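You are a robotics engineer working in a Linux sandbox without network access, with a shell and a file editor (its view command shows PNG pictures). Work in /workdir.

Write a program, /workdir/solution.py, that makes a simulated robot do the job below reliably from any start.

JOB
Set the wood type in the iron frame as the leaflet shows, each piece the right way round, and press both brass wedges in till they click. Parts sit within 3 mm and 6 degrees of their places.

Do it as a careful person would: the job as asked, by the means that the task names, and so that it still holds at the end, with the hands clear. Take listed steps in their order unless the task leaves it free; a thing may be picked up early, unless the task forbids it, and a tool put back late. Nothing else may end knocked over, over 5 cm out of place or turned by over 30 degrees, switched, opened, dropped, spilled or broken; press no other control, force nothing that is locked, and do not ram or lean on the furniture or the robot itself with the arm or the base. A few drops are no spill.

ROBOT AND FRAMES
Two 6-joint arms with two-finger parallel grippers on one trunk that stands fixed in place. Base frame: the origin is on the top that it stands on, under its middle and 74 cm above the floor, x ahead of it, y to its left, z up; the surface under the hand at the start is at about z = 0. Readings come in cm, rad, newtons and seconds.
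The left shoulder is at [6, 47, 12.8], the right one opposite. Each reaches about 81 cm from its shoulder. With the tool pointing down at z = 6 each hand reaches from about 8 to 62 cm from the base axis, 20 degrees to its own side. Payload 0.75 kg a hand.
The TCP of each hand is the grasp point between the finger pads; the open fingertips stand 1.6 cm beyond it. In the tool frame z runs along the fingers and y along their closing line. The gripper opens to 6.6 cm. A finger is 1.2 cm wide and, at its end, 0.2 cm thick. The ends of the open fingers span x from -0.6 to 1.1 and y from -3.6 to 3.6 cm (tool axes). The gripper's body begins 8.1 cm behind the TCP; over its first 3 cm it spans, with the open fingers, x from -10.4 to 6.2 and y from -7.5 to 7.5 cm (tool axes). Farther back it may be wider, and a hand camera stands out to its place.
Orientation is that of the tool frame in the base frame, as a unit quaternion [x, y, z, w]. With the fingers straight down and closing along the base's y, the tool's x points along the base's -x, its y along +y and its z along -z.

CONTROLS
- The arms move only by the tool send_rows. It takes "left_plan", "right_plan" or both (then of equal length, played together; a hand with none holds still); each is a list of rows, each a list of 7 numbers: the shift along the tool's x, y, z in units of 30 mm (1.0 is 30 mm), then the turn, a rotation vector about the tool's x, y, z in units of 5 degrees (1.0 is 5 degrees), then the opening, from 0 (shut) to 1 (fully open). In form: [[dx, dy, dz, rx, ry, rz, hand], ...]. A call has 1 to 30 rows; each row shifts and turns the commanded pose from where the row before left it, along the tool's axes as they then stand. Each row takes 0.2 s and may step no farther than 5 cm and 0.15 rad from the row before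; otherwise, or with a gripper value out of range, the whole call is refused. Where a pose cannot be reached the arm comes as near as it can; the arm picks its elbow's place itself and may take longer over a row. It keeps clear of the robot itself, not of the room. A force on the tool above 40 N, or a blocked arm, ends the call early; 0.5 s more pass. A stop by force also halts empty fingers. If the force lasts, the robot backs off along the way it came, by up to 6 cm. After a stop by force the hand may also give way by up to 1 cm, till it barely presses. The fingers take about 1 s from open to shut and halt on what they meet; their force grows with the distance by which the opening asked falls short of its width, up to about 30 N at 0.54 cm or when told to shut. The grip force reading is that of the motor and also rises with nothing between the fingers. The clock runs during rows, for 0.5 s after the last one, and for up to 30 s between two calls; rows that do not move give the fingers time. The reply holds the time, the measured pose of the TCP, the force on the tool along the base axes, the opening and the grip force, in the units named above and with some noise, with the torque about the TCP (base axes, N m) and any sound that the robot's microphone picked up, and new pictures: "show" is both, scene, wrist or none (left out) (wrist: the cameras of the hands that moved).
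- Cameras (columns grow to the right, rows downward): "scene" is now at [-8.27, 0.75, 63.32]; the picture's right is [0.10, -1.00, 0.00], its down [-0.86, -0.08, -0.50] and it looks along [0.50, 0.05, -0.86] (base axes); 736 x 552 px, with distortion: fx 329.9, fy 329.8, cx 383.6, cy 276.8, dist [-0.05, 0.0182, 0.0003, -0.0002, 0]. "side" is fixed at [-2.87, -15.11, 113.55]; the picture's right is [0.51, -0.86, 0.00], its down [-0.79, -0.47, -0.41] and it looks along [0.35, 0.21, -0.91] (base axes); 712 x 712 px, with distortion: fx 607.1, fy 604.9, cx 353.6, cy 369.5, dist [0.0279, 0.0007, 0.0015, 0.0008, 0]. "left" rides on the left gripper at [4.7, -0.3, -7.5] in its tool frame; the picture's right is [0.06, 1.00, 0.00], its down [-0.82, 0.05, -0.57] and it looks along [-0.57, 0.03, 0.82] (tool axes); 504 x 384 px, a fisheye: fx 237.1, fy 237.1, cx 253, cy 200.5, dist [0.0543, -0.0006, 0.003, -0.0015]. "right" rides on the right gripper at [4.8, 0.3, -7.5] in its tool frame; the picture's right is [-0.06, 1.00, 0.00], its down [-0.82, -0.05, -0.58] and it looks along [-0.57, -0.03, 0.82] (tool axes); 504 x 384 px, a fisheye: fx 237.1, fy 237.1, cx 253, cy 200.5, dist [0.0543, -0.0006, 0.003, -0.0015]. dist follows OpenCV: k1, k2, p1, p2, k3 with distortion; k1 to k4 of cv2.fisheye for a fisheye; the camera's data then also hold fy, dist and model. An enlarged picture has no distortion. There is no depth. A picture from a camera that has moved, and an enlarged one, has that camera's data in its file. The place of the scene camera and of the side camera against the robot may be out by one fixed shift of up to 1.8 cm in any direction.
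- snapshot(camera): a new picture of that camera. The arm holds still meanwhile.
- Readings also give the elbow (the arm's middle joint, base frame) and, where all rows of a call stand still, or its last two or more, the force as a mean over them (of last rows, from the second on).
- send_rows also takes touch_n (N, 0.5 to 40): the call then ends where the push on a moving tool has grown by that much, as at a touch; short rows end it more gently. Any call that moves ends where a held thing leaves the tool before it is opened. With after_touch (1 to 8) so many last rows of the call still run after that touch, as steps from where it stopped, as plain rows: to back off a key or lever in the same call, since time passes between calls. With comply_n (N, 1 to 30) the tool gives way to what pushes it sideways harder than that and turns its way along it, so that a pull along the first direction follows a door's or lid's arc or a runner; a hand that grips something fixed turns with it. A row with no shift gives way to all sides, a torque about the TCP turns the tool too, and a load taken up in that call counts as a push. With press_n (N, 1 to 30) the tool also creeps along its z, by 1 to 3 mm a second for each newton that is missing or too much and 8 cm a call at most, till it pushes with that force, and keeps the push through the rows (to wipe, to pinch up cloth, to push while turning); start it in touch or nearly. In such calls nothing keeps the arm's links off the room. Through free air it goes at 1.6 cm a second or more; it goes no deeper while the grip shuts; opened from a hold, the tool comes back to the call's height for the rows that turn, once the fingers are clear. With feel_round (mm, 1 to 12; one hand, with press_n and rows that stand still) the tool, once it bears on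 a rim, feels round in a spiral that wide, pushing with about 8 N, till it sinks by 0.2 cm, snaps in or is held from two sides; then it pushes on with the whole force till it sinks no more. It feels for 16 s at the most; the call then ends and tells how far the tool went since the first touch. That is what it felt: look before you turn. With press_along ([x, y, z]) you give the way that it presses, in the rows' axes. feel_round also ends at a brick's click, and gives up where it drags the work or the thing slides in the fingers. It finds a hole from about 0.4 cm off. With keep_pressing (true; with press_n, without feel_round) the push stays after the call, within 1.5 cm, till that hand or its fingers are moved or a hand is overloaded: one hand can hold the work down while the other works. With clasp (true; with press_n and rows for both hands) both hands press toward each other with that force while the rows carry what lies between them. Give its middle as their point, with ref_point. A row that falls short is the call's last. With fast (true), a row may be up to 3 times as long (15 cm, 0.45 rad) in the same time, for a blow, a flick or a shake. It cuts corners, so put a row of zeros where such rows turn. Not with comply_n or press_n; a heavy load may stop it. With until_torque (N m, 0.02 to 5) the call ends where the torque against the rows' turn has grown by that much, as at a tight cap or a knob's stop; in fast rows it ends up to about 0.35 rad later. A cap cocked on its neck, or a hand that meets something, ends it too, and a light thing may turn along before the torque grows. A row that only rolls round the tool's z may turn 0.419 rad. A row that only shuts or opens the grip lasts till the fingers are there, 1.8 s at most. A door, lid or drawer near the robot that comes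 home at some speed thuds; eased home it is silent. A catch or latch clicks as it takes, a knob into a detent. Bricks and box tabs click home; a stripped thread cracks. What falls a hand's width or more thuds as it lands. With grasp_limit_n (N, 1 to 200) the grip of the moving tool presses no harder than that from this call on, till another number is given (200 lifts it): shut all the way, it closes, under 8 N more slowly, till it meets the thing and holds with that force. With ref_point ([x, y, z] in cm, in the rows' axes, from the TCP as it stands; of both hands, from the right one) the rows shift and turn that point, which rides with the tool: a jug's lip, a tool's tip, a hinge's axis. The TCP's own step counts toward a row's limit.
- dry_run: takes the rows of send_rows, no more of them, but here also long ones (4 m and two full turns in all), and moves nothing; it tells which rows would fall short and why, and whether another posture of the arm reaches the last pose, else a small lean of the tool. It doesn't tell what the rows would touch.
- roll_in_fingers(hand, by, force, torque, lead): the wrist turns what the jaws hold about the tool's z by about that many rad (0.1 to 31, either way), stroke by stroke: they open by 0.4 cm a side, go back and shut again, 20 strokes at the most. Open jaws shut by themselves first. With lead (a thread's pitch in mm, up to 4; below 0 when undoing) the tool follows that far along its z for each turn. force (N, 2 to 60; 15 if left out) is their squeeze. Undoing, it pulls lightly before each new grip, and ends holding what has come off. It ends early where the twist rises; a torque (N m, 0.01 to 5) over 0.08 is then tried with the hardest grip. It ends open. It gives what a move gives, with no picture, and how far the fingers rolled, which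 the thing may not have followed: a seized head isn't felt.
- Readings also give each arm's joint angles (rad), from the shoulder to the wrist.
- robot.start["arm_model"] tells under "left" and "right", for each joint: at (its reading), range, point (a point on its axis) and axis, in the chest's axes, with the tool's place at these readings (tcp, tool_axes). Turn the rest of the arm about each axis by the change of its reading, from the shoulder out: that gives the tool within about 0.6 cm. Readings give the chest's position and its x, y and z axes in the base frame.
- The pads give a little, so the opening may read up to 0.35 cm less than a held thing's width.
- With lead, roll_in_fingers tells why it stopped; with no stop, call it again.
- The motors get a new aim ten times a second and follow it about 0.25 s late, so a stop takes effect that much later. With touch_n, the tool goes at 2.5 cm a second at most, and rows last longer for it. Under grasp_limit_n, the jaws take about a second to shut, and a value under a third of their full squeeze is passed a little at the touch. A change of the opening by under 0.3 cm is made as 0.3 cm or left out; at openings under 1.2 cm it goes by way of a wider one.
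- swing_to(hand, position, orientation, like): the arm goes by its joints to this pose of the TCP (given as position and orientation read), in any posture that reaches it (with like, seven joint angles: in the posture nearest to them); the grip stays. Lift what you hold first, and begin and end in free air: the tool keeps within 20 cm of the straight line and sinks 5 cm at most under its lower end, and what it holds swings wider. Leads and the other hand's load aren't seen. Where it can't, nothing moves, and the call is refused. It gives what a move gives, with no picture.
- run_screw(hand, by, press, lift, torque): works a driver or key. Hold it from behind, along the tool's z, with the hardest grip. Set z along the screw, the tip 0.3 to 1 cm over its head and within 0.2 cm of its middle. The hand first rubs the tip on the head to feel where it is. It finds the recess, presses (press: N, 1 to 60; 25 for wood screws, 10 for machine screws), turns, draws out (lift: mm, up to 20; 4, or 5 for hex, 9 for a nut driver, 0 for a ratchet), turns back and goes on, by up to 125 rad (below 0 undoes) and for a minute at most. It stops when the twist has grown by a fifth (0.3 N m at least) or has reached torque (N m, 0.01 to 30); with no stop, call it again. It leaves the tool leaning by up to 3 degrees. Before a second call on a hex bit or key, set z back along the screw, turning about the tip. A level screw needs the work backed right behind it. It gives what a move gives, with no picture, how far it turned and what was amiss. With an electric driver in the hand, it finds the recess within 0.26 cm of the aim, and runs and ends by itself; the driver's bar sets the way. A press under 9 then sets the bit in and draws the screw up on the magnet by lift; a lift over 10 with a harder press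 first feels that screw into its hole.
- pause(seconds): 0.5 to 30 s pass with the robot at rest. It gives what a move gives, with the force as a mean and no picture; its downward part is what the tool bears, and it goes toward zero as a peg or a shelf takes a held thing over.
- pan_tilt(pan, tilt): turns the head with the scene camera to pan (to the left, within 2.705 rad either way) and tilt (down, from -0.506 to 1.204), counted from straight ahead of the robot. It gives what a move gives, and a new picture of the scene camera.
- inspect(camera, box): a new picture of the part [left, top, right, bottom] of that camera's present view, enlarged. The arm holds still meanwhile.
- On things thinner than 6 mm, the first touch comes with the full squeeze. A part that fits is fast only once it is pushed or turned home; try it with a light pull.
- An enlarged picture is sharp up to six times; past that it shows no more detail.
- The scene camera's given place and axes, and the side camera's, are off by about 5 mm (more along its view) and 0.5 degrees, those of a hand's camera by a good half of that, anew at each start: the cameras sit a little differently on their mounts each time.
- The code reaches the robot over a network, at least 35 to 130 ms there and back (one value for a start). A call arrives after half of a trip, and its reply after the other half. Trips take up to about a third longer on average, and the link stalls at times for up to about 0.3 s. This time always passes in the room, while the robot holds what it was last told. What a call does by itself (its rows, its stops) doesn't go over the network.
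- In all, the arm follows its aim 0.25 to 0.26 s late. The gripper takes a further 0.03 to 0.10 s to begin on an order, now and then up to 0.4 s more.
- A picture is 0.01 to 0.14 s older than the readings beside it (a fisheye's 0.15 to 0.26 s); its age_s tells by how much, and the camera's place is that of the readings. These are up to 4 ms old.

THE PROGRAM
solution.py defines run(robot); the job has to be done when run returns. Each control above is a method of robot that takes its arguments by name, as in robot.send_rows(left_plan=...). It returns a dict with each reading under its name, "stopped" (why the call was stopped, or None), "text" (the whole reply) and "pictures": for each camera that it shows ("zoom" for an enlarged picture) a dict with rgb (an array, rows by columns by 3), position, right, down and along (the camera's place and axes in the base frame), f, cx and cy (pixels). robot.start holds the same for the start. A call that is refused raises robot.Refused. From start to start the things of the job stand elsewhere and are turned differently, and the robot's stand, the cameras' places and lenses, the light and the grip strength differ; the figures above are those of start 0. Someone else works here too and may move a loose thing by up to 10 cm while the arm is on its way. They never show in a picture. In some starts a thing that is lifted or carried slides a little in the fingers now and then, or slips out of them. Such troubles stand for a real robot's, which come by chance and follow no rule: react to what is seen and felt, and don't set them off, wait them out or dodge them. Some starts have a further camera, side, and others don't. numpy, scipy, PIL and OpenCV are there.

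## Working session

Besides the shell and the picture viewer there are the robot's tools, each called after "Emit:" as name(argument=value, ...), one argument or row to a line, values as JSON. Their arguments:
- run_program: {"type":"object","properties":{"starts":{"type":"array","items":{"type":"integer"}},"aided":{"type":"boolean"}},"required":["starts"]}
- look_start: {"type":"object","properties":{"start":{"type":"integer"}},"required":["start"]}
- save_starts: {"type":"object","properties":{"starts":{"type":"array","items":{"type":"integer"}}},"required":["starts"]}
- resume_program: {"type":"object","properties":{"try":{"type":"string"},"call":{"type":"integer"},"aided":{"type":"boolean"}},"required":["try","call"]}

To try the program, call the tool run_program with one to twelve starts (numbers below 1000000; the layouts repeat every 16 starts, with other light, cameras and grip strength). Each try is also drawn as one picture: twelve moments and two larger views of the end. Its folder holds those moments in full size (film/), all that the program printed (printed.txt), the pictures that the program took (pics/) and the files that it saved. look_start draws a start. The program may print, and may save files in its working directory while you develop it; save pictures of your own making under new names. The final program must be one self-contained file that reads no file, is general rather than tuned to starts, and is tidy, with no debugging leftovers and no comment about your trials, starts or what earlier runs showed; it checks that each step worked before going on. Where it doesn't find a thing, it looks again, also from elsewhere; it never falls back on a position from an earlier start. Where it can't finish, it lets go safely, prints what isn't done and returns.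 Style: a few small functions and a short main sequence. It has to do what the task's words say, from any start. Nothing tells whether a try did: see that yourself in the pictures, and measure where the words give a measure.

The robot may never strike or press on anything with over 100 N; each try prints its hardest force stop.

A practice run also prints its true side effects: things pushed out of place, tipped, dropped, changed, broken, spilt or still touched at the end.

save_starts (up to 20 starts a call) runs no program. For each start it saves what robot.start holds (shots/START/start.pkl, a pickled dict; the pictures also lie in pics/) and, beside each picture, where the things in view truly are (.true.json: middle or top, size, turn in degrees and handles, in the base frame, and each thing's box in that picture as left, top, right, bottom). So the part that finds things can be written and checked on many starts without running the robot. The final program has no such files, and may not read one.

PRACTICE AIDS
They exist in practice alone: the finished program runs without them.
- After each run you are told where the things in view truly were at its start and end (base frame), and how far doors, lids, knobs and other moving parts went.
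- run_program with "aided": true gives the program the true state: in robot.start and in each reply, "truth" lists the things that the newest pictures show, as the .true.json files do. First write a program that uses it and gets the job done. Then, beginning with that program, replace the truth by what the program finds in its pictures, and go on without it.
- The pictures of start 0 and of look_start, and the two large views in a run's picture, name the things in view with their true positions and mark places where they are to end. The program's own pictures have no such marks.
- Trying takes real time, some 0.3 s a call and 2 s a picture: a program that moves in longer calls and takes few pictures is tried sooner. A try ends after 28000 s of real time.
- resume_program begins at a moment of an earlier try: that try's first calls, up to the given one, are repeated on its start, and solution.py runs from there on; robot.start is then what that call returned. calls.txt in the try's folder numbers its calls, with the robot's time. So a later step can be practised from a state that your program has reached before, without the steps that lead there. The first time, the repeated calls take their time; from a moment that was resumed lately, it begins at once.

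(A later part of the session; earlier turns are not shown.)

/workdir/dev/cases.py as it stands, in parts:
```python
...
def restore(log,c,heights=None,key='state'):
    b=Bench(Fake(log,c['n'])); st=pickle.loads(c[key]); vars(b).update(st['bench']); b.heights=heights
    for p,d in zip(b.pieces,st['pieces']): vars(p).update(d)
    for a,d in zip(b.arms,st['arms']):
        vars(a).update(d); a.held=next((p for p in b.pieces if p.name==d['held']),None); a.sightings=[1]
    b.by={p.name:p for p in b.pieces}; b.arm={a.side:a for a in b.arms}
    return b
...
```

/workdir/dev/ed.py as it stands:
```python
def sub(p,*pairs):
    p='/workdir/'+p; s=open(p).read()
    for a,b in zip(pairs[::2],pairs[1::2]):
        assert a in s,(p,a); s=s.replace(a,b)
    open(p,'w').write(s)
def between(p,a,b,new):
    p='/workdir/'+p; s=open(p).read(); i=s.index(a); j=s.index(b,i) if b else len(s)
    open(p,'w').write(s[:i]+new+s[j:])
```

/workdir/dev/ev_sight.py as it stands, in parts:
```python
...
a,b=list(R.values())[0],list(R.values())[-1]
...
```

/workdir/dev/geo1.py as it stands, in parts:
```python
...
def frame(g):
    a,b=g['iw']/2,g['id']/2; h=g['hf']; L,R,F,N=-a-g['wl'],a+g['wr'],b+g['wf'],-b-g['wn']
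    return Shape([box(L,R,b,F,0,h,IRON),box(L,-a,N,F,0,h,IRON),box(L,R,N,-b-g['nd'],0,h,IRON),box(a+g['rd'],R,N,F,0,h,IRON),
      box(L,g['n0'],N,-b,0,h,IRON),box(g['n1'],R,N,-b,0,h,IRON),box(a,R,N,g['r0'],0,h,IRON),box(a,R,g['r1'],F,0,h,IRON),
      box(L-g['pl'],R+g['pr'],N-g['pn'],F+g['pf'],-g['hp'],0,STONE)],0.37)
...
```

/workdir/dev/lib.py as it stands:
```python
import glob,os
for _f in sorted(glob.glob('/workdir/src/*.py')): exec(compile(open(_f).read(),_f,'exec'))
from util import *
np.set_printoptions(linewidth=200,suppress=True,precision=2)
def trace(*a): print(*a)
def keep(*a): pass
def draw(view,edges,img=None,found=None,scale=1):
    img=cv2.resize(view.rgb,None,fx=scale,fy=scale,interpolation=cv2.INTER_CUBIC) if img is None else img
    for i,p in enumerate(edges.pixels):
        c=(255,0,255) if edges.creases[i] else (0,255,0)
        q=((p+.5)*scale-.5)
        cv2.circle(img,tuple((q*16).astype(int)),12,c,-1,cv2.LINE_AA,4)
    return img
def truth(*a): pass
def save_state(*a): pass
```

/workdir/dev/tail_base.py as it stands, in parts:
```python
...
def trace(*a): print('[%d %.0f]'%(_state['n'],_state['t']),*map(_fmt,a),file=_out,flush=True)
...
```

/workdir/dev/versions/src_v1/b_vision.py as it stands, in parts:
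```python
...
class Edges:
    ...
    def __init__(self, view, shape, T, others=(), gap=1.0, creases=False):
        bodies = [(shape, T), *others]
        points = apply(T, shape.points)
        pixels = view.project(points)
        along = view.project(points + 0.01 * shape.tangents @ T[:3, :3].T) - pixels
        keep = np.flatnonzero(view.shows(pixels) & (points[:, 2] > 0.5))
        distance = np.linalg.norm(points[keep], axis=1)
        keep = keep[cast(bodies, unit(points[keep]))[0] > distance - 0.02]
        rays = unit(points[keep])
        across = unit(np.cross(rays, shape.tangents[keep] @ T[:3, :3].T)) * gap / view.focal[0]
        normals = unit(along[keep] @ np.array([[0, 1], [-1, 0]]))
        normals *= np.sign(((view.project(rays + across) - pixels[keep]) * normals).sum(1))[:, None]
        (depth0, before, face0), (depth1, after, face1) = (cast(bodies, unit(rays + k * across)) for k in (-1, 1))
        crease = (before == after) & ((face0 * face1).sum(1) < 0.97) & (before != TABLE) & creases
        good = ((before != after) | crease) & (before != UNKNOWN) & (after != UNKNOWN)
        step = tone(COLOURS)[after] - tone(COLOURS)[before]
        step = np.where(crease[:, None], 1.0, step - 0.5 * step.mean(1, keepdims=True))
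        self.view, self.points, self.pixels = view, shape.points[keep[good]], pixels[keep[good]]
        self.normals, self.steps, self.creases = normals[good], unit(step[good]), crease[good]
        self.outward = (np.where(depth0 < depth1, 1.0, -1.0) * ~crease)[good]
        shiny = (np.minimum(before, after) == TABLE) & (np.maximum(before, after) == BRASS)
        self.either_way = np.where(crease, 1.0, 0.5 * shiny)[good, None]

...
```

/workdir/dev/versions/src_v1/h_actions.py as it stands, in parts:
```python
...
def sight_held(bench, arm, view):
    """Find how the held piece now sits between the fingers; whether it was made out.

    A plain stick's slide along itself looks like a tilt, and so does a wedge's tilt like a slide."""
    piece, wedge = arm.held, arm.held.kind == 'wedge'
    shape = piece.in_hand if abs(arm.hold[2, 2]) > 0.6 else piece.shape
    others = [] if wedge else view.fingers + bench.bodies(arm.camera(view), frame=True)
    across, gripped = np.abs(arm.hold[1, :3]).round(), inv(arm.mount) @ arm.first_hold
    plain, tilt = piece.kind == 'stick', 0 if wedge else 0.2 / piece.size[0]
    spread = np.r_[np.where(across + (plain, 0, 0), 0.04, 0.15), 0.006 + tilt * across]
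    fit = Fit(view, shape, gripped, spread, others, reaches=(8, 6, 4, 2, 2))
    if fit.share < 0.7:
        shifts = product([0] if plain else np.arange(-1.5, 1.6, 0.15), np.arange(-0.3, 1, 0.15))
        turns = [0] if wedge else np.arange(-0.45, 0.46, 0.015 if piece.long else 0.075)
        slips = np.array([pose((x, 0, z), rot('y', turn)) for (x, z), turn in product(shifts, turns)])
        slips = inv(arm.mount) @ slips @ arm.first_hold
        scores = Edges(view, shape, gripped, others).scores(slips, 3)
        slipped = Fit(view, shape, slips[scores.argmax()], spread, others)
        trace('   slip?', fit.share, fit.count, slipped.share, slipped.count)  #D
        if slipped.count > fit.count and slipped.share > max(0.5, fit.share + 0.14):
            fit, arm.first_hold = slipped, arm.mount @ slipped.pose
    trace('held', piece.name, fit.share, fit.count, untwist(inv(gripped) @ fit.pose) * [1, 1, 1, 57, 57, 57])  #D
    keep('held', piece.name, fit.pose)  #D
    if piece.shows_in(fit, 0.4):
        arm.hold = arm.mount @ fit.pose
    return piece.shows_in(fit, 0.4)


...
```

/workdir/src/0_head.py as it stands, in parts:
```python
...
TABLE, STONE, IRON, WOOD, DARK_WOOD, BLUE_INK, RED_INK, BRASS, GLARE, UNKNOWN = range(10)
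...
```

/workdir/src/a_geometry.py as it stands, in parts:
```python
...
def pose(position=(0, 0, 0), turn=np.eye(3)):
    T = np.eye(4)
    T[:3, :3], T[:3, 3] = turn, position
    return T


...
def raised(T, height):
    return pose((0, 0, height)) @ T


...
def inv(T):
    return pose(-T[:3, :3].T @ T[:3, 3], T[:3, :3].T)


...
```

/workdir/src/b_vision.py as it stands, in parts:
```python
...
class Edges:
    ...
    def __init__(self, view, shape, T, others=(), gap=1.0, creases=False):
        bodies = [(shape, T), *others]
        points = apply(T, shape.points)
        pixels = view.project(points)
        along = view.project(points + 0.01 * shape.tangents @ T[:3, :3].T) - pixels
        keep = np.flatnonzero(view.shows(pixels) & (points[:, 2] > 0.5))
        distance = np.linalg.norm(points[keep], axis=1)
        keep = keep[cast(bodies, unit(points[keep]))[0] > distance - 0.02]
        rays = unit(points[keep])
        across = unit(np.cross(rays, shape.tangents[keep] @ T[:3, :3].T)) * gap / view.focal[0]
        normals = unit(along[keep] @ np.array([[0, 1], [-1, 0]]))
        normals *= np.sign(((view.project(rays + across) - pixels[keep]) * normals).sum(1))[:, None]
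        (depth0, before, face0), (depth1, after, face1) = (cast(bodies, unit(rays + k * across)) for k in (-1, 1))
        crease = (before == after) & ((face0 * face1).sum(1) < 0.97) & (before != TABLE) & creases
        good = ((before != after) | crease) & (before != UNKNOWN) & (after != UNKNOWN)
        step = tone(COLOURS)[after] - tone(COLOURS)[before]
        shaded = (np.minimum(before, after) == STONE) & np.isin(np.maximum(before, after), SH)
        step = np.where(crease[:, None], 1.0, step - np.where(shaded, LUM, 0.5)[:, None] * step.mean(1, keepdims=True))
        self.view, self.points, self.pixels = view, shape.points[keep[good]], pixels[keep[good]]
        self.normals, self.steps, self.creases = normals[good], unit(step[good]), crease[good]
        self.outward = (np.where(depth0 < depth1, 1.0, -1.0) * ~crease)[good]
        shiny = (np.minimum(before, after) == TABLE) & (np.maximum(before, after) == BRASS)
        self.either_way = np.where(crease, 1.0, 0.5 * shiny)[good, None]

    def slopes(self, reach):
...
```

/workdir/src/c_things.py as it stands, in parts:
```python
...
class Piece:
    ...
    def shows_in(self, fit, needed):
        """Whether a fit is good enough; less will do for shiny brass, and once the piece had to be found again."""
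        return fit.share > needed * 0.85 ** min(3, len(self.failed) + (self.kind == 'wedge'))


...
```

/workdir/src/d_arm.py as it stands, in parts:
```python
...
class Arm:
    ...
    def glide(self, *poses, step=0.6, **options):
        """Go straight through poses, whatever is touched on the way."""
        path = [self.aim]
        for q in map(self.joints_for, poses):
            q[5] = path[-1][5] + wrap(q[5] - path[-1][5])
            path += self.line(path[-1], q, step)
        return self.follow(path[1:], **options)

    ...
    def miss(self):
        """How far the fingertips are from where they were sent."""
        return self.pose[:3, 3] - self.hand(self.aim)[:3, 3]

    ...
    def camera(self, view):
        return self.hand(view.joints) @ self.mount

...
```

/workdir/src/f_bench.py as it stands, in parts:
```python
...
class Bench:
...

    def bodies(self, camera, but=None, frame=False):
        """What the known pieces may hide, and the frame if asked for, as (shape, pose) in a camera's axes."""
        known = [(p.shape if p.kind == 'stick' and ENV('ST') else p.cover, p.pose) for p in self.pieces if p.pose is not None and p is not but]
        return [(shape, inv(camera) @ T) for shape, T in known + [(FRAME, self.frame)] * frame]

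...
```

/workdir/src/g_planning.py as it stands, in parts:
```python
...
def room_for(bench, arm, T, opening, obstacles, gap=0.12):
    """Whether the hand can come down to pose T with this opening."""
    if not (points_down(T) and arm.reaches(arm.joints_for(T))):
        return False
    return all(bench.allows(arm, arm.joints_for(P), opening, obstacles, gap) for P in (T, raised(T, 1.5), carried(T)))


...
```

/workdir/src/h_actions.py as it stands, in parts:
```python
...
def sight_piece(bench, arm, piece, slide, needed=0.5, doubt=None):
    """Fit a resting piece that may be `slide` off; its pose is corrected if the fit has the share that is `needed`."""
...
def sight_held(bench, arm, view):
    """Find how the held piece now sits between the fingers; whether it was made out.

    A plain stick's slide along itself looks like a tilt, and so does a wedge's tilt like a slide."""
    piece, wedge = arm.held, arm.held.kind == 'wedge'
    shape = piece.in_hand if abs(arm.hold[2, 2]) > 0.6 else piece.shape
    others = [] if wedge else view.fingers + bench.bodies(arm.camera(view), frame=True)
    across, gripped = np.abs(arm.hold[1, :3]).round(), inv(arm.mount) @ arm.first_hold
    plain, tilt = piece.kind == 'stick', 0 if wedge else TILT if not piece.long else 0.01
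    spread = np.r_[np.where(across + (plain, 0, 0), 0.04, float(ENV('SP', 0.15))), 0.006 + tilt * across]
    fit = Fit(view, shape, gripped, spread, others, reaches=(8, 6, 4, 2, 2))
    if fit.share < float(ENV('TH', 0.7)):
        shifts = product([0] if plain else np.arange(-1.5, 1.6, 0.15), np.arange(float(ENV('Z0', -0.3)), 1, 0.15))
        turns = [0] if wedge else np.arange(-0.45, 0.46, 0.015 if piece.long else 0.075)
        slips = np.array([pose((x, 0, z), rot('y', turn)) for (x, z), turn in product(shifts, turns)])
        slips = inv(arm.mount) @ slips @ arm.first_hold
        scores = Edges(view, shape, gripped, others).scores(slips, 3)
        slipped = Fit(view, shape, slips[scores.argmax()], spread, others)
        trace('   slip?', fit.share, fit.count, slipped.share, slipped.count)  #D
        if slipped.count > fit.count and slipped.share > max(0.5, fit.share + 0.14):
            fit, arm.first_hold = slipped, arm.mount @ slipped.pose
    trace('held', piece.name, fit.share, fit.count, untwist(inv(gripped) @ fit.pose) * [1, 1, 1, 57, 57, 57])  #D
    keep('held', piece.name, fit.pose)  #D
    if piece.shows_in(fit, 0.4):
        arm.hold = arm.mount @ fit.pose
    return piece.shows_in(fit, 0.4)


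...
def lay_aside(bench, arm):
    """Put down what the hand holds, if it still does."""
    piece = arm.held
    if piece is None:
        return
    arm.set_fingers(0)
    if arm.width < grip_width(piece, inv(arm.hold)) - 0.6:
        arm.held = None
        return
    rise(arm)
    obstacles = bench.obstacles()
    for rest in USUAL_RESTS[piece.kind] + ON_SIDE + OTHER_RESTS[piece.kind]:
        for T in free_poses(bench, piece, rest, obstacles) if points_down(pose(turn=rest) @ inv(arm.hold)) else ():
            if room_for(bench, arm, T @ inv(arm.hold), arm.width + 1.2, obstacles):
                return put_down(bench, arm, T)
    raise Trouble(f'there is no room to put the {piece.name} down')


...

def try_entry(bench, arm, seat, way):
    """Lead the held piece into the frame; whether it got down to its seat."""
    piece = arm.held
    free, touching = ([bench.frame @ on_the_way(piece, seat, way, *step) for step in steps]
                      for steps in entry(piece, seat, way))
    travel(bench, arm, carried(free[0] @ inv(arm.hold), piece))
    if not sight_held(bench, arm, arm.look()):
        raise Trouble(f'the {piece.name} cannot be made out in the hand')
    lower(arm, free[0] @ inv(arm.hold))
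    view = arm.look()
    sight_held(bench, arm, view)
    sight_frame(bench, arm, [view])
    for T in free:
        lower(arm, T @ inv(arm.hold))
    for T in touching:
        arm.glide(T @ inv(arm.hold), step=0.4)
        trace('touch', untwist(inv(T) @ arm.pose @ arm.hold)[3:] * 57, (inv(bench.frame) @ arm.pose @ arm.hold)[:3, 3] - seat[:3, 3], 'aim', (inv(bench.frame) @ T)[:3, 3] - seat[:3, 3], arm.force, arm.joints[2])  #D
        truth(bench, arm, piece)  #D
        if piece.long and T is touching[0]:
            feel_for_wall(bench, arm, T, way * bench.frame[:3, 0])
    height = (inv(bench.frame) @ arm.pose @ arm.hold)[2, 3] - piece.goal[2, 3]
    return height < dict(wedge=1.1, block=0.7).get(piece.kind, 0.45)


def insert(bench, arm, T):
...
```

View /workdir/pics/a.png

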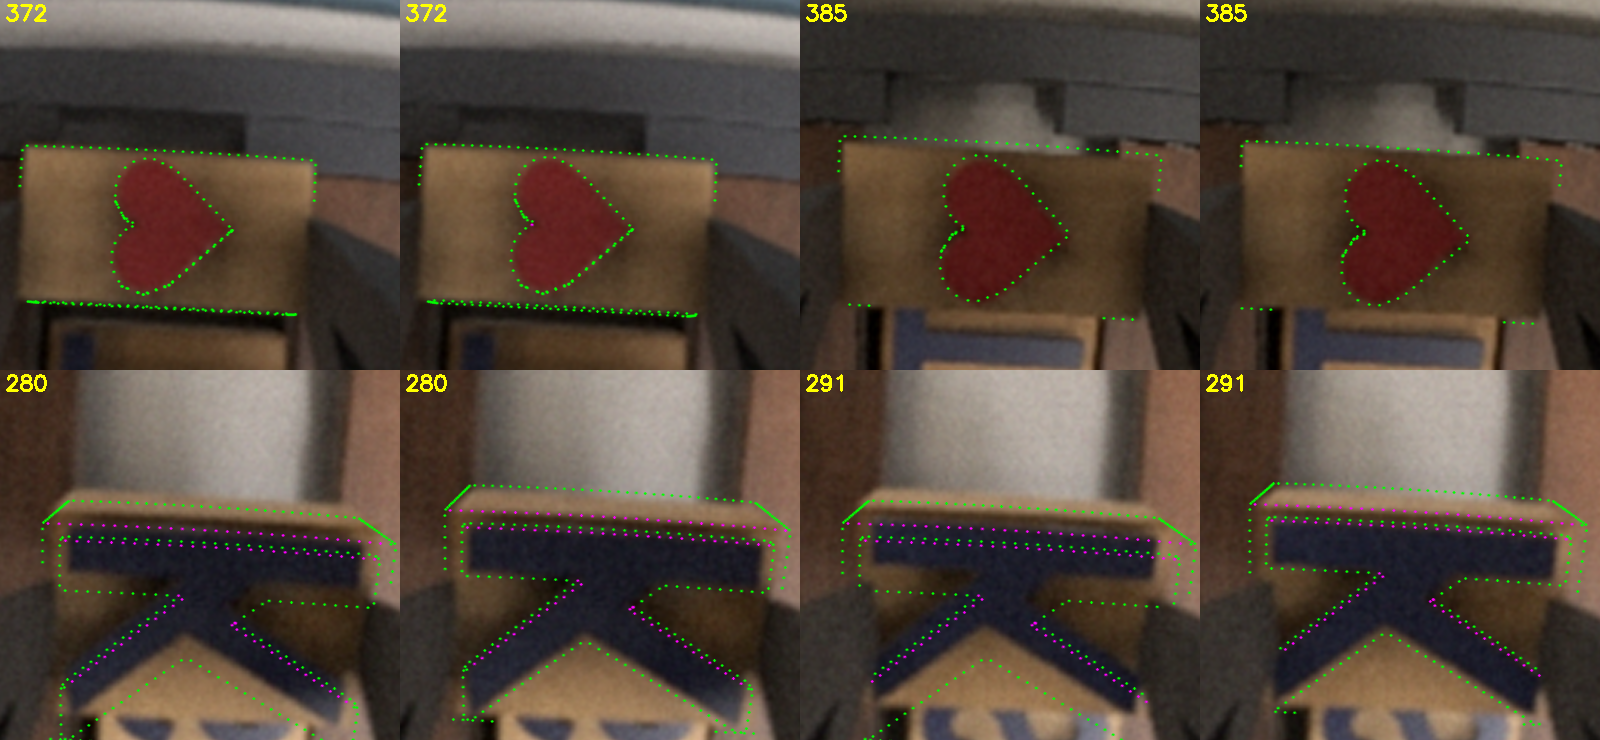

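```bash
cd /workdir/dev && export OMP_NUM_THREADS=1 TILT=0.01 LUM=1 ST=1; K=strip,stick,wedge; SP=0.15 Z0=0 python t_held2.py a $K; SP=0.3 Z0=0 python t_held2.py b $K; SP=0.08 Z0=0 python t_held2.py c $K; SP=0.15 Z0=0 SH='[WOOD,DARK_WOOD]' python t_held2.py d $K; SP=0.08 Z0=0 SH='[WOOD,DARK_WOOD]' python t_held2.py e $K; python ev_held2.py base,a,b,c,d,e 2>/dev/null | grep -v -e "^  block" | cut -c1-170
```

```text
base
  strip 67 not ok 1 tilt err >3: 1 >6: 0 rms d [0.05 0.06 0.1 ] |dxy|>.3: 0 |dz|>.3: 1 mean dz 0.07 share pct [0.55 0.65 0.77]
  stick 140 not ok 0 tilt err >3: 1 >6: 0 rms d [0.05 0.36 0.2 ] |dxy|>.3: 78 |dz|>.3: 18 mean dz -0.08 share pct [0.64 0.71 0.85]
  wedge 133 not ok 1 tilt err >3: 24 >6: 22 rms d [0.09 0.08 0.14] |dxy|>.3: 1 |dz|>.3: 4 mean dz -0.10 share pct [0.58 0.71 0.83]
a
  strip 67 not ok 1 tilt err >3: 1 >6: 0 rms d [0.05 0.11 0.1 ] |dxy|>.3: 2 |dz|>.3: 1 mean dz 0.07 share pct [0.55 0.61 0.75]
  stick 140 not ok 0 tilt err >3: 2 >6: 0 rms d [0.05 0.32 0.2 ] |dxy|>.3: 56 |dz|>.3: 19 mean dz -0.08 share pct [0.64 0.71 0.84]
  wedge 133 not ok 1 tilt err >3: 24 >6: 22 rms d [0.09 0.11 0.14] |dxy|>.3: 3 |dz|>.3: 4 mean dz -0.10 share pct [0.58 0.71 0.83]
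b
  strip 67 not ok 1 tilt err >3: 0 >6: 0 rms d [0.05 0.11 0.1 ] |dxy|>.3: 2 |dz|>.3: 1 mean dz 0.06 share pct [0.54 0.62 0.75]
  stick 140 not ok 0 tilt err >3: 0 >6: 0 rms d [0.05 0.33 0.21] |dxy|>.3: 56 |dz|>.3: 17 mean dz -0.09 share pct [0.59 0.71 0.84]
  wedge 133 not ok 1 tilt err >3: 24 >6: 22 rms d [0.09 0.1  0.2 ] |dxy|>.3: 3 |dz|>.3: 7 mean dz -0.13 share pct [0.52 0.71 0.84]
c
  strip 67 not ok 1 tilt err >3: 1 >6: 0 rms d [0.04 0.11 0.11] |dxy|>.3: 2 |dz|>.3: 1 mean dz 0.07 share pct [0.55 0.62 0.75]
  stick 140 not ok 0 tilt err >3: 0 >6: 0 rms d [0.05 0.33 0.19] |dxy|>.3: 56 |dz|>.3: 13 mean dz -0.05 share pct [0.57 0.68 0.84]
  wedge 133 not ok 1 tilt err >3: 24 >6: 22 rms d [0.1  0.11 0.17] |dxy|>.3: 5 |dz|>.3: 12 mean dz -0.07 share pct [0.61 0.7  0.81]
d
  strip 67 not ok 1 tilt err >3: 1 >6: 0 rms d [0.05 0.11 0.1 ] |dxy|>.3: 2 |dz|>.3: 1 mean dz 0.07 share pct [0.55 0.61 0.75]
  stick 140 not ok 0 tilt err >3: 0 >6: 0 rms d [0.04 0.32 0.18] |dxy|>.3: 57 |dz|>.3: 14 mean dz -0.07 share pct [0.67 0.78 0.91]
  wedge 133 not ok 1 tilt err >3: 24 >6: 22 rms d [0.09 0.11 0.14] |dxy|>.3: 3 |dz|>.3: 4 mean dz -0.10 share pct [0.58 0.71 0.83]
e
  strip 67 not ok 1 tilt err >3: 1 >6: 0 rms d [0.04 0.11 0.11] |dxy|>.3: 2 |dz|>.3: 1 mean dz 0.07 share pct [0.55 0.62 0.75]
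  stick 140 not ok 0 tilt err >3: 0 >6: 0 rms d [0.05 0.32 0.16] |dxy|>.3: 55 |dz|>.3: 14 mean dz -0.06 share pct [0.64 0.76 0.9 ]
  wedge 133 not ok 1 tilt err >3: 24 >6: 22 rms d [0.1  0.11 0.17] |dxy|>.3: 5 |dz|>.3: 12 mean dz -0.07 share pct [0.61 0.7  0.81]
```

```bash
cd /workdir/dev && python ev_held2.py d "('wedge' in r['piece'] and abs(r['dt'])>3 and r['first']) or ('stick' in r['piece'] and abs(r['d'][2])>0.3) or not r['ok']" 2>/dev/null | tail -n +6 | cut -c1-150
```

```text
019_start10 297 near stick first share 0.82 tilt before 6 now 6 true 6 [ 0.04 -0.19 -0.33] moved [-0.02 -0.03  0.19]
019_start10 301 near stick  share 0.76 tilt before 6 now 7 true 6 [ 0.   -0.2  -0.43] moved [-0.02 -0.02  0.15]
019_start10 622 long wedge first share 0.57 tilt before 12 now 12 true 89 [ 0.15  0.13 -0.03] moved [-0.13  0.07 -0.26]
019_start10 627 long wedge  share 0.24 tilt before 13 now 13 true 89 [ 0.25  0.14 -0.05] moved [0. 0. 0.]
020_start20 429 long wedge first share 0.86 tilt before 0 now 0 true 89 [ 0.04  0.12 -0.06] moved [-0.05 -0.02  0.  ]
020_start21 502 short wedge first share 0.81 tilt before 19 now 19 true 16 [ 0.05 -0.02  0.19] moved [-0.31  0.14 -0.85]
020_start22 444 long wedge first share 0.89 tilt before 0 now 1 true 90 [-0.02 -0.09 -0.11] moved [ 0.   -0.02  0.04]
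020_start23 173 far stick first share 0.95 tilt before 5 now 6 true 8 [ 0.02 -0.26  0.32] moved [-0.03  0.2  -0.38]
020_start23 228 near stick  share 0.79 tilt before 5 now 5 true 5 [ 0.01 -0.13 -0.36] moved [-0.  0.  0.]
020_start23 249 near stick  share 0.85 tilt before 6 now 5 true 5 [ 0.02 -0.23 -0.35] moved [-0.01  0.02  0.22]
020_start25 513 long wedge first share 0.86 tilt before 1 now 1 true 89 [-0.03  0.1  -0.02] moved [-0.01  0.03 -0.  ]
020_start27 157 near stick first share 0.76 tilt before 6 now 6 true 6 [-0.04  0.53 -0.3 ] moved [-0.02  0.01  0.08]
020_start27 459 long wedge first share 0.73 tilt before 0 now 0 true 89 [-0.    0.04 -0.16] moved [ 0.01 -0.02  0.01]
020_start28 521 long wedge first share 0.82 tilt before 1 now 1 true 88 [-0.11  0.   -0.13] moved [-0.03  0.01 -0.02]
020_start28 590 short wedge first share 0.71 tilt before 1 now 1 true 87 [-0.22 -0.   -0.27] moved [ 0.09  0.07 -0.23]
020_start30 450 long wedge first share 0.74 tilt before 1 now 1 true 90 [ 0.02  0.02 -0.  ] moved [ 0.07  0.06 -0.03]
020_start30 518 short wedge first share 0.71 tilt before 0 now 0 true 90 [-0.03 -0.02 -0.07] moved [-0.05  0.02 -0.07]
021_start29 462 long wedge first share 0.89 tilt before 1 now 1 true 90 [-0.06  0.04 -0.04] moved [-0.02 -0.01  0.15]
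021_start31 467 long wedge first share 0.86 tilt before 1 now 0 true 90 [-0.05 -0.25 -0.18] moved [ 0.    0.03 -0.06]
021_start32 515 short wedge first share 0.79 tilt before 1 now 1 true 91 [-0.01 -0.2  -0.04] moved [-0.03 -0.03 -0.1 ]
024_start38 437 long wedge first share 0.84 tilt before 0 now 0 true 90 [0.   0.   0.05] moved [ 0.03  0.06 -0.06]
024_start39 148 far stick first share 0.89 tilt before 6 now 5 true 6 [ 0.07  1.07 -0.35] moved [ 0.03  0.   -0.03]
024_start39 189 near stick first share 0.80 tilt before 5 now 9 true 10 [-0.03 -0.47 -0.44] moved [-0.    0.01  0.27]
024_start39 192 near stick  share 0.63 tilt before 6 now 5 true 5 [-0.01 -0.32 -0.47] moved [-0.03  0.   -0.04]
024_start39 203 near stick  share 0.83 tilt before 6 now 6 true 6 [-0.01 -0.43 -0.37] moved [ 0.02 -0.    0.05]
024_start39 207 near stick  share 0.83 tilt before 7 now 5 true 7 [-0.01 -0.47 -0.63] moved [-0.    0.02  0.22]
024_start41 533 long wedge first share 0.80 tilt before 0 now 0 true 90 [ 0.1  -0.11  0.02] moved [-0.1  -0.   -0.07]
024_start42 195 near stick  share 0.83 tilt before 5 now 6 true 6 [ 0.03 -0.04 -0.37] moved [-0.02 -0.02  0.16]
024_start42 228 near stick  share 0.76 tilt before 5 now 5 true 5 [ 0.06 -0.08 -0.34] moved [-0.03  0.01  0.14]
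024_start43 191 diamond strip  share 0.06 tilt before 1 now 1 true 4 [-0.13  0.01 -0.47] moved [0. 0. 0.]
024_start43 535 long wedge first share 0.85 tilt before 0 now 0 true 89 [ 0.01 -0.02 -0.04] moved [-0.   -0.03 -0.1 ]
024_start44 587 long wedge first share 0.91 tilt before 0 now 0 true 90 [-0.03 -0.14 -0.16] moved [ 0.   -0.02  0.04]
024_start44 669 short wedge first share 0.76 tilt before 0 now 0 true 89 [-0.04 -0.16 -0.31] moved [-0.02 -0.   -0.18]
024_start45 478 long wedge first share 0.87 tilt before 1 now 1 true 89 [ 0.02  0.15 -0.12] moved [ 0.   -0.01  0.24]
024_start46 525 long wedge first share 0.86 tilt before 0 now 0 true 90 [ 0.01  0.01 -0.11] moved [-0.02  0.01  0.13]
024_start46 592 short wedge first share 0.73 tilt before 0 now 0 true 89 [ 0.07  0.01 -0.06] moved [-0.08  0.01  0.04]
026_start103 199 near stick  share 0.69 tilt before 5 now 5 true 4 [ 0.01 -0.13 -0.41] moved [-0.03 -0.02  0.12]
```

```bash
cd /workdir/dev && cat t_sight.py ev_sight.py t_check.py
```

```text
from cases import *
import time
out=[]; last={}
def tr(*a):
    if a[0]=='piece': last['share']=a[2]; last['T']=a[5]
lib.trace=tr
for run,log,c in cases('sight_piece',sys.argv[2] if len(sys.argv)>2 else '*'):
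    b=restore(log,c); p=b.by[c['piece']]; t0=time.time()
    r=sight_piece(b,b.arm[c['arm']],p,c['slide'],**c['kw'])
    t=true_at(log,c['n'],p,p.pose[:3,3])
    out.append(dict(run=run,n=c['n'],piece=p.name,caller=c['caller'],slide=c['slide'],ok=r,share=last['share'],pose=p.pose,true=t,frame=b.frame,time=time.time()-t0))
pickle.dump(out,open(f'/tmp/sight_{sys.argv[1]}.pkl','wb'))
import pickle,sys,numpy as np
np.set_printoptions(precision=2,suppress=True,linewidth=200)
from scipy.optimize import least_squares
def errs(o):
    for run in {x['run'] for x in o}:
        xs=[x for x in o if x['run']==run and x['true']]
        A=np.array([x['pose'][:2,3] for x in xs]); B=np.array([x['true']['centre'][:2] for x in xs])
        w=np.array([x['caller']=='insert' or x['slide']<1 for x in xs])
        def f(v): 
            c,s=np.cos(v[2]),np.sin(v[2]); return (A-(33,0))@np.array([[c,s],[-s,c]])*(1+v[3])+(33,0)+v[:2]-B
        v=least_squares(lambda v:f(v)[w].ravel(),[0,0,0,0],loss='cauchy',f_scale=0.1).x
        for x,e in zip(xs,f(v)):
            T=x['pose']; x['e']=np.r_[e,T[2,3]-x['true']['centre'][2]]
            x['ey']=(np.degrees(np.arctan2(T[1,0],T[0,0])+v[2])-x['true']['yaw']+45)%90-45
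    return o
R={k:errs(pickle.load(open(f'/tmp/sight_{k}.pkl','rb'))) for k in sys.argv[1:]}
for k,o in R.items():
    for c,sl in (('pick',2.5),('pick',0.8),('insert',1.2)):
        for kind in ('block','stick','strip','wedge'):
            xs=[x for x in o if x['caller']==c and x['slide']==sl and kind in x['piece'] and 'e' in x]
            sh=np.array([x['share'] for x in xs]); e=np.array([np.linalg.norm(x['e'][:2]) for x in xs if x['ok']])
            print(k,c,sl,kind,len(xs),'fail',sum(not x['ok'] for x in xs),'share',np.percentile(sh,[0,5,50]),'err',np.percentile(e,[50,95,100]),'z',np.percentile([abs(x['e'][2]) for x in xs if x['ok']],[50,100]),'yaw',np.percentile([abs(x['ey']) for x in xs if x['ok']],[50,100]))
    print('time',np.mean([x['time'] for x in o]))
a,b=list(R.values())[0],list(R.values())[-1]
for x,y in zip(a,b):
    if 'e' in y and (not y['ok'] or not x['ok'] or np.abs(x['pose']-y['pose']).max()>0.15): print(x['run'],x['n'],x['piece'],x['caller'],x['slide'],'%.2f %.2f'%(x['share'],y['share']),x['e'],y['e'],'%.1f %.1f'%(x['ey'],y['ey']),'flip' if (x['pose'][:3,:3]*y['pose'][:3,:3]).sum()<2.5 else '')
from cases import *
rows=[]
def tr(*a):
    if a[0]=='   check': rows.append((mode,run,c['n'],*a[1:]))
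lib.trace=tr
import lib
rng=np.random.default_rng(0)
for run,log,c in cases('check_frame'):
    for mode in ('real','absent','swap','flip'):
        b=restore(log,c,c['heights']); inside=[p for p in b.pieces if b.is_set(p)]; bl=[p for p in inside if p.kind=='block']
        if mode=='absent':
            x=[p for p in b.pieces if p not in inside][:1]
            for p in x: p.pose=b.frame@p.seat; p.pose[2,3]=STONE_TOP+p.goal[2,3]
        elif mode=='swap':
            if len(bl)<5: continue
            i=rng.integers(1,len(bl)-1); x=bl[i:i+2]; x[0].shape,x[1].shape=x[1].shape,x[0].shape
        elif mode=='flip':
            x=[p for p in bl if not p.symmetric]
            for p in x: p.shape=Shape([Solid(s.corners*(-1,-1,1),s.material) for s in p.shape.solids],0.131)
        else: x=inside
        if not x: continue
        k=len(rows); b.check_frame(); rows[k:]=[r+(b.is_set(b.by[r[3]]),) for r in rows[k:] if r[3] in [p.name for p in x]]
pickle.dump(rows,open('/tmp/check.pkl','wb'))
for mode in ('real','absent','swap','flip'):
    for name in sorted({r[3] for r in rows}):
        rs=[r for r in rows if r[0]==mode and r[3]==name]
        if rs: print(mode,name,len(rs),'set',sum(r[-1] for r in rs),'edge',np.percentile([r[4] for r in rs],[0,50,100]),'agree',np.percentile([r[5] for r in rs],[0,50,100]))
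for r in rows:
    if r[0]=='real' and r[2]>505 and (np.abs(r[6][:3]).max()>0.15 or abs((r[6][5]+90)%180-90)>2): print(*r[1:4],r[6])
```

```bash
cd /workdir/dev && export OMP_NUM_THREADS=1 && python - <<'E'
from ed import *
sub('t_sight.py',"""r=sight_piece(b,b.arm[c['arm']],p,c['slide'],**c['kw'])""","""r=p.shows_in(sight_piece(b,b.arm[c['arm']],p,c['slide'],**c['kw']),0.35 if c['caller']=='insert' else 0.5)""")
E
( time (LUM=0.5 python t_sight.py old '024*,021_start3*' ; LUM=1 ST=1 SH='[WOOD,DARK_WOOD]' python t_sight.py new '024*,021_start3*'; python ev_sight.py old new) ) > /tmp/ts.log 2>&1; cut -c1-170 /tmp/ts.log | head -70
```

```text
old pick 2.5 block 137 fail 0 share [0.7  0.74 0.94] err [0.07 0.19 0.25] z [0.05 0.26] yaw [0.32 0.96]
old pick 2.5 stick 34 fail 0 share [0.   0.71 0.93] err [0.27 0.69 7.82] z [0.   0.01] yaw [0.23 0.93]
old pick 2.5 strip 23 fail 0 share [0.   0.67 0.83] err [0.12 0.29 6.53] z [0.13 0.3 ] yaw [0.26 0.57]
old pick 2.5 wedge 40 fail 0 share [0.65 0.68 0.81] err [0.11 0.25 0.26] z [0.01 0.22] yaw [0.33 0.87]
old pick 0.8 block 137 fail 0 share [0.   0.74 0.96] err [0.07 0.2  7.81] z [0.06 0.29] yaw [0.3  2.05]
old pick 0.8 stick 33 fail 0 share [0.39 0.68 0.8 ] err [0.26 0.92 6.28] z [0.01 0.02] yaw [0.21 0.82]
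old pick 0.8 strip 21 fail 0 share [0.01 0.67 0.82] err [0.11 0.3  8.03] z [0.1  0.37] yaw [0.26 0.55]
old pick 0.8 wedge 40 fail 0 share [0.53 0.63 0.94] err [0.13 0.38 0.51] z [0.03 0.21] yaw [0.47 1.62]
old insert 1.2 block 120 fail 0 share [0.31 0.54 0.75] err [0.06 0.11 0.77] z [0.05 0.16] yaw [0.19 2.05]
old insert 1.2 stick 30 fail 0 share [0.44 0.47 0.68] err [0.15 0.34 0.63] z [0.   0.01] yaw [0.18 0.79]
old insert 1.2 strip 15 fail 0 share [0.42 0.5  0.61] err [0.06 0.09 0.09] z [0.09 0.31] yaw [0.25 1.16]
old insert 1.2 wedge 30 fail 0 share [0.52 0.55 0.76] err [0.08 0.18 0.22] z [0.1 0.6] yaw [0.47 1.4 ]
time 0.41505433465495256
new pick 2.5 block 137 fail 0 share [0.7  0.74 0.94] err [0.07 0.19 0.27] z [0.05 0.26] yaw [0.32 0.96]
new pick 2.5 stick 34 fail 0 share [0.   0.71 0.93] err [0.28 0.69 7.81] z [0.   0.01] yaw [0.23 0.92]
new pick 2.5 strip 23 fail 0 share [0.   0.68 0.83] err [0.11 0.29 6.53] z [0.12 0.3 ] yaw [0.27 0.57]
new pick 2.5 wedge 40 fail 0 share [0.65 0.68 0.81] err [0.11 0.23 0.24] z [0.01 0.22] yaw [0.33 0.88]
new pick 0.8 block 137 fail 0 share [0.   0.76 0.96] err [0.07 0.2  7.8 ] z [0.06 0.29] yaw [0.3  2.04]
new pick 0.8 stick 33 fail 0 share [0.39 0.68 0.8 ] err [0.28 0.91 6.27] z [0.01 0.02] yaw [0.21 0.81]
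new pick 0.8 strip 21 fail 0 share [0.01 0.67 0.82] err [0.11 0.3  8.04] z [0.1  0.37] yaw [0.27 0.55]
new pick 0.8 wedge 40 fail 0 share [0.53 0.63 0.94] err [0.12 0.38 0.49] z [0.03 0.21] yaw [0.46 1.6 ]
new insert 1.2 block 120 fail 0 share [0.48 0.57 0.76] err [0.05 0.11 0.19] z [0.08 0.26] yaw [0.21 0.92]
new insert 1.2 stick 30 fail 0 share [0.76 0.86 0.97] err [0.08 0.24 0.28] z [0.   0.01] yaw [0.14 0.67]
new insert 1.2 strip 15 fail 0 share [0.61 0.64 0.73] err [0.05 0.08 0.1 ] z [0.09 0.14] yaw [0.23 0.46]
new insert 1.2 wedge 30 fail 0 share [0.38 0.47 0.78] err [0.08 0.22 0.31] z [0.1 0.6] yaw [0.5  1.18]
time 0.39528873508626766
021_start32 224 star block insert 1.2 0.75 0.85 [0.05 0.01 0.04] [0.08 0.11 0.26] 0.0 -0.1 
021_start32 272 K block insert 1.2 0.60 0.64 [ 0.05  0.03 -0.1 ] [ 0.09 -0.05  0.14] -0.2 0.1 
021_start32 389 T block insert 1.2 0.73 0.74 [ 0.09 -0.   -0.02] [ 0.08 -0.02  0.15] -0.2 -0.2 
024_start37 307 N block insert 1.2 0.62 0.62 [-0.    0.04 -0.09] [ 0.06 -0.06  0.22] 1.0 0.7 
024_start38 191 star block insert 1.2 0.69 0.79 [-0.04 -0.05  0.04] [-0.03  0.02  0.26] -0.1 0.0 
024_start38 345 T block insert 1.2 0.87 0.90 [-0.01 -0.07 -0.03] [-0.04  0.07  0.14] 0.1 -0.1 
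024_start39 162 far stick insert 1.2 0.51 0.90 [ 0.13 -0.35  0.01] [ 0.05  0.03 -0.  ] -0.7 -0.3 
024_start39 365 H block insert 1.2 0.54 0.64 [-0.05  0.07 -0.09] [ 0.01 -0.02  0.23] -0.1 -0.2 
024_start40 169 near stick insert 1.2 0.44 0.98 [ 0.47  0.42 -0.  ] [ 0.09  0.23 -0.  ] -0.2 0.1 
024_start40 203 star block insert 1.2 0.70 0.83 [ 0.02  0.01 -0.04] [ 0.04 -0.03  0.18] 0.2 0.1 
024_start40 366 T block insert 1.2 0.93 0.76 [ 0.05  0.07 -0.1 ] [0.03 0.02 0.09] 0.3 0.3 
024_start41 134 far stick insert 1.2 0.68 0.93 [0.14 0.08 0.  ] [ 0.09 -0.08  0.  ] -0.3 -0.4 
024_start42 130 diamond strip insert 1.2 0.42 0.68 [ 0.03 -0.08 -0.31] [ 0.03  0.06 -0.05] -1.2 -0.4 
024_start42 378 H block insert 1.2 0.51 0.58 [ 0.42 -0.13 -0.  ] [ 0.01 -0.05  0.  ] 0.4 0.2 
024_start43 331 star block insert 1.2 0.59 0.83 [-0.05 -0.05  0.05] [-0.06  0.01  0.22] 0.0 -0.1 
024_start43 492 heart block insert 1.2 0.55 0.69 [-0.09 -0.12 -0.01] [ 0.07 -0.03  0.1 ] 0.2 0.1 
024_start44 460 H block insert 1.2 0.77 0.80 [ 0.07  0.02 -0.04] [0.09 0.08 0.11] 0.3 0.4 
024_start45 139 far stick insert 1.2 0.88 1.00 [0.08 0.21 0.  ] [ 0.03  0.06 -0.  ] 0.2 0.0 
024_start45 424 heart block insert 1.2 0.31 0.67 [-0.09  0.76 -0.05] [-0.05 -0.05  0.21] 0.0 0.5 
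024_start46 248 star block insert 1.2 0.58 0.83 [-0.03  0.06  0.08] [-0.02  0.11  0.24] 0.4 0.3 
024_start51 167 near stick insert 1.2 0.67 0.97 [ 0.02 -0.1   0.  ] [ 0.07  0.04 -0.  ] 0.2 0.1 
024_start51 189 star block insert 1.2 0.62 0.80 [-0.02 -0.08  0.08] [-0.02 -0.02  0.25] -0.2 -0.0 
024_start67 329 H block insert 1.2 0.53 0.66 [ 0.07 -0.01 -0.12] [ 0.13 -0.14  0.26] 0.1 -0.2 

real	9m34.914s
user	9m37.497s
sys	0m3.866sTraceback (most recent call last):
  File "<stdin>", line 2, in <module>
  File "/workdir/dev/ed.py", line 2, in sub
    p='/workdir/'+p; s=open(p).read()
                       ~~~~^^^
FileNotFoundError: [Errno 2] No such file or directory: '/workdir/t_sight.py'
```

```bash
cd /workdir/dev && export OMP_NUM_THREADS=1 && rm -rf ../src && cp -r versions/src_v1 ../src && python - <<'E'
from ed import *
sub('src/b_vision.py',"        step = np.where(crease[:, None], 1.0, step - 0.5 * step.mean(1, keepdims=True))\n",
"""        first, second = np.minimum(before, after), np.maximum(before, after)
        hue_only = (first == STONE) & np.isin(second, (WOOD, DARK_WOOD))  # in a shadow, stone is darker than wood
        step = np.where(crease[:, None], 1.0, step - np.where(hue_only, 1, 0.5)[:, None] * step.mean(1, keepdims=True))
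""",
"""        shiny = (np.minimum(before, after) == TABLE) & (np.maximum(before, after) == BRASS)
        self.either_way = np.where(crease, 1.0, 0.5 * shiny)[good, None]
""","""        self.either_way = np.where(crease, 1.0, 0.5 * ((first == TABLE) & (second == BRASS)))[good, None]
""")
sub('src/f_bench.py',"""    def bodies(self, camera, but=None, frame=False):
        \"\"\"What the known pieces may hide, and the frame if asked for, as (shape, pose) in a camera's axes.\"\"\"
        known = [(p.cover, p.pose) for p in self.pieces if p.pose is not None and p is not but]
""","""    def bodies(self, camera, but=None, frame=False, sticks=False):
        \"\"\"What the known pieces may hide, and the frame and sticks if asked for, as (shape, pose) in camera axes.\"\"\"
        known = [(p.shape if sticks and p.kind == 'stick' else p.cover, p.pose)
                 for p in self.pieces if p.pose is not None and p is not but]
""")
sub('src/h_actions.py',"bench.bodies(arm.camera(view), frame=True)\n    across","bench.bodies(arm.camera(view), frame=True, sticks=True)\n    across",
"""    plain, tilt = piece.kind == 'stick', 0 if wedge else 0.2 / piece.size[0]
    spread = np.r_[np.where(across + (plain, 0, 0), 0.04, 0.15), 0.006 + tilt * across]
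""","""    plain, slide = piece.kind == 'stick', dict(block=0.3, stick=0.08).get(piece.kind, 0.15)
    spread = np.r_[np.where(across + (plain, 0, 0), 0.04, slide), 0.006 + (0 if wedge else 0.01) * across]
""","np.arange(-0.3, 1, 0.15))","np.arange(0, 1.1, 0.15))")
sub('dev/t_sight.py',"""r=sight_piece(b,b.arm[c['arm']],p,c['slide'],**c['kw'])""","""r=p.shows_in(sight_piece(b,b.arm[c['arm']],p,c['slide'],**c['kw']),0.35 if c['caller']=='insert' else 0.5)""",
"    b=restore(log,c); p=","    if len(sys.argv)>3 and c['caller']!=sys.argv[3]: continue\n    b=restore(log,c); p=")
sub('dev/ev_sight.py',"            sh=np.array","            if not xs: continue\n            sh=np.array")
E
python t_held2.py n; python ev_held2.py n | cut -c1-170; python t_sight.py new2 '024*,021_start3*' insert; python ev_sight.py new2 | cut -c1-170
```

```text
n
  block 544 not ok 0 tilt err >3: 1 >6: 0 rms d [0.05 0.05 0.1 ] |dxy|>.3: 0 |dz|>.3: 3 mean dz -0.07 share pct [0.64 0.71 0.84]
  strip 67 not ok 1 tilt err >3: 1 >6: 0 rms d [0.05 0.06 0.1 ] |dxy|>.3: 0 |dz|>.3: 1 mean dz 0.07 share pct [0.55 0.61 0.75]
  stick 140 not ok 0 tilt err >3: 0 >6: 0 rms d [0.04 0.36 0.16] |dxy|>.3: 74 |dz|>.3: 14 mean dz -0.06 share pct [0.64 0.76 0.9 ]
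  wedge 133 not ok 1 tilt err >3: 24 >6: 22 rms d [0.09 0.08 0.14] |dxy|>.3: 1 |dz|>.3: 4 mean dz -0.10 share pct [0.58 0.71 0.83]
new2 insert 1.2 block 120 fail 0 share [0.51 0.55 0.78] err [0.04 0.1  0.17] z [0.06 0.22] yaw [0.2  3.78]
new2 insert 1.2 stick 30 fail 0 share [0.76 0.86 0.97] err [0.07 0.23 0.27] z [0.   0.01] yaw [0.14 0.52]
new2 insert 1.2 strip 15 fail 0 share [0.61 0.64 0.73] err [0.03 0.09 0.1 ] z [0.09 0.14] yaw [0.19 0.55]
new2 insert 1.2 wedge 30 fail 0 share [0.52 0.55 0.76] err [0.06 0.17 0.22] z [0.1 0.6] yaw [0.38 1.19]
time 0.37051729544615136
```

```bash
cd /workdir/dev && python - <<'E'
from ed import *
sub('src/h_actions.py',"""    height = (inv(bench.frame) @ arm.pose @ arm.hold)[2, 3] - piece.goal[2, 3]
    return height <""","""    height = (inv(bench.frame) @ arm.pose @ arm.hold)[2, 3] - piece.goal[2, 3]
    if piece.long and 0.3 < height < 1.1:
        return hemmed_in(arm, -way * bench.frame[:3, 0])
    return height <""",
"def try_entry(","""def hemmed_in(arm, backward):
    \"\"\"Whether the held piece's trailing end has dropped behind its wall, so that the piece can't be drawn back.\"\"\"
    T = arm.pose
    arm.glide(pose(backward) @ T, step=0.4)
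    lag = -arm.miss() @ backward
    trace('   hemmed in?', lag, arm.force)  #D
    arm.glide(T, step=0.4)
    return lag > 0.5


def try_entry(""",
"if room_for(bench, arm, T @ inv(arm.hold), arm.width + 1.2, obstacles):","if room_for(bench, arm, raised(T @ inv(arm.hold), 0.6), arm.width + 1.2, obstacles):")
E
grep -v -e match -e route -e settle -e "  check " -e merits ../runs/024_start44/trace.txt | sed -n '/MOVE A block/,/TROUBLE the H/p' | cut -c1-200 | tail -48 | head -36
```

```text
[322 635] MOVE A block left final 0.16 5.80 0.00 0.00
[326 649] piece A block 0.96 295 0.93 [35.77 20.87  1.19] [0.27 0.1  0.04]
[328 653] piece A block 0.92 255 0.91 [35.76 20.86  1.11] [-0.01 -0.01 -0.07]
[333 659] gripped A block 4.08 4.20 [ 0.03  0.06  0.02  0.18 -0.06  0.12]
[336 666] held A block 0.89 137 [-0.07  0.01 -0.01 -0.07  0.74 -0.17]
[342 672] held A block 0.78 124 [-0.07  0.01 -0.02 -0.07  0.78 -0.18]
[342 672] frame left 0.90 128 [ 0.04 -0.06  0.03  0.44 -0.18 -0.02]
[348 679] touch [ 0.05  0.41 -0.06] [ 0.32 -0.1   0.01] aim [0.6 0.  0. ] [-0.7 -0.5  3. ] 1.08
[348 679]    TRUE letter a type block [29.6, -1.4, 3.4] -90.00 tilt 0 true-believed [ 1.04  0.52 -0.01]
[349 680] touch [-0.26 -0.08 -0.52] [-0.15 -0.35  0.07] aim [-0.25  0.    0.  ] [  7.  -16.9  -1.8] 1.13
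[349 680]    TRUE letter a type block [29.4, -1.0, 3.5] -91.00 tilt 1 true-believed [1.1  0.57 0.03]
[352 683] piece A block 0.72 151 0.00 [28.99 -0.41  3.11] [ 0.16 -0.52 -0.04]
[352 683] in frame A block [ 0.37 -0.61 -0.04 -0.    0.   -0.13]
[352 683]    TRUE letter a type block [29.5, -1.5, 3.2] -90.00 tilt 0 true-believed [1.09 0.51 0.09]
[352 683] MOVE H block left final 0.62 5.80 11.00 11.00
[355 697] piece H block 0.97 283 1.00 [40.22 38.07  1.14] [ 0.37  0.22 -0.  ]
[358 701] piece H block 0.99 258 0.97 [40.24 38.07  1.11] [ 0.01 -0.   -0.04]
[360 704] gripped H block 4.08 4.20 [ 0.1  -0.05  0.16  0.19  0.02  0.04]
[364 717] held H block 0.84 148 [ 0.09 -0.    0.07 -0.03 -0.37  0.01]
[368 721] held H block 0.79 137 [ 0.1  -0.    0.06 -0.01 -0.45  0.  ]
[368 721] frame left 0.88 139 [-0.04 -0.04 -0.01  0.13  0.    0.01]
[371 725] touch [ 0.29 -1.56 -0.25] [ 1.05 -0.12  1.38] aim [0.6 0.  0. ] [ 1.5 -4.7 14.3] 1.07
[371 725]    TRUE letter h type block [29.5, -4.7, 4.9] 90.00 tilt 10 true-believed [0.79 0.46 0.12]
[372 726] touch [ 0.61 -1.56 -0.19] [ 0.17 -0.27  1.37] aim [-0.25  0.    0.  ] [  5.7 -14.5   4.8] 1.14
[372 726]    TRUE letter h type block [29.4, -3.9, 4.9] 90.00 tilt 13 true-believed [0.86 0.51 0.13]
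[375 729]    slip? 0.59 95 0.58 92
[375 729] held H block 0.59 95 [ 0.01 -0.01  0.19 -0.03 12.44 -0.03]
[379 738]    slip? 0.40 74 0.41 70
[379 738] held H block 0.40 74 [ 0.2  -0.01  0.03 -0.05 -5.91  0.08]
[379 738] frame left 0.93 130 [-0.   -0.04  0.    0.15  0.01 -0.  ]
[387 754] touch [ 0.77 -1.58 -0.3 ] [ 0.97 -0.08  1.55] aim [0.6 0.  0. ] [ 2.6 -7.  18. ] 0.93
[387 754]    TRUE letter h type block [29.6, -4.5, 5.2] 90.00 tilt 23 true-believed [0.67 0.53 0.25]
[388 755] touch [ 0.78 -1.42 -0.43] [ 0.09 -0.11  1.58] aim [-0.25  0.    0.  ] [  5.6 -14.2   8.5] 1.00
[388 755]    TRUE letter h type block [29.6, -3.6, 5.2] 90.00 tilt 24 true-believed [0.64 0.54 0.22]
[391 758]    slip? 0.39 66 0.58 93
[391 758] held H block 0.58 93 [ 0.67  0.01 -0.48 -0.23 13.34  0.2 ]
```

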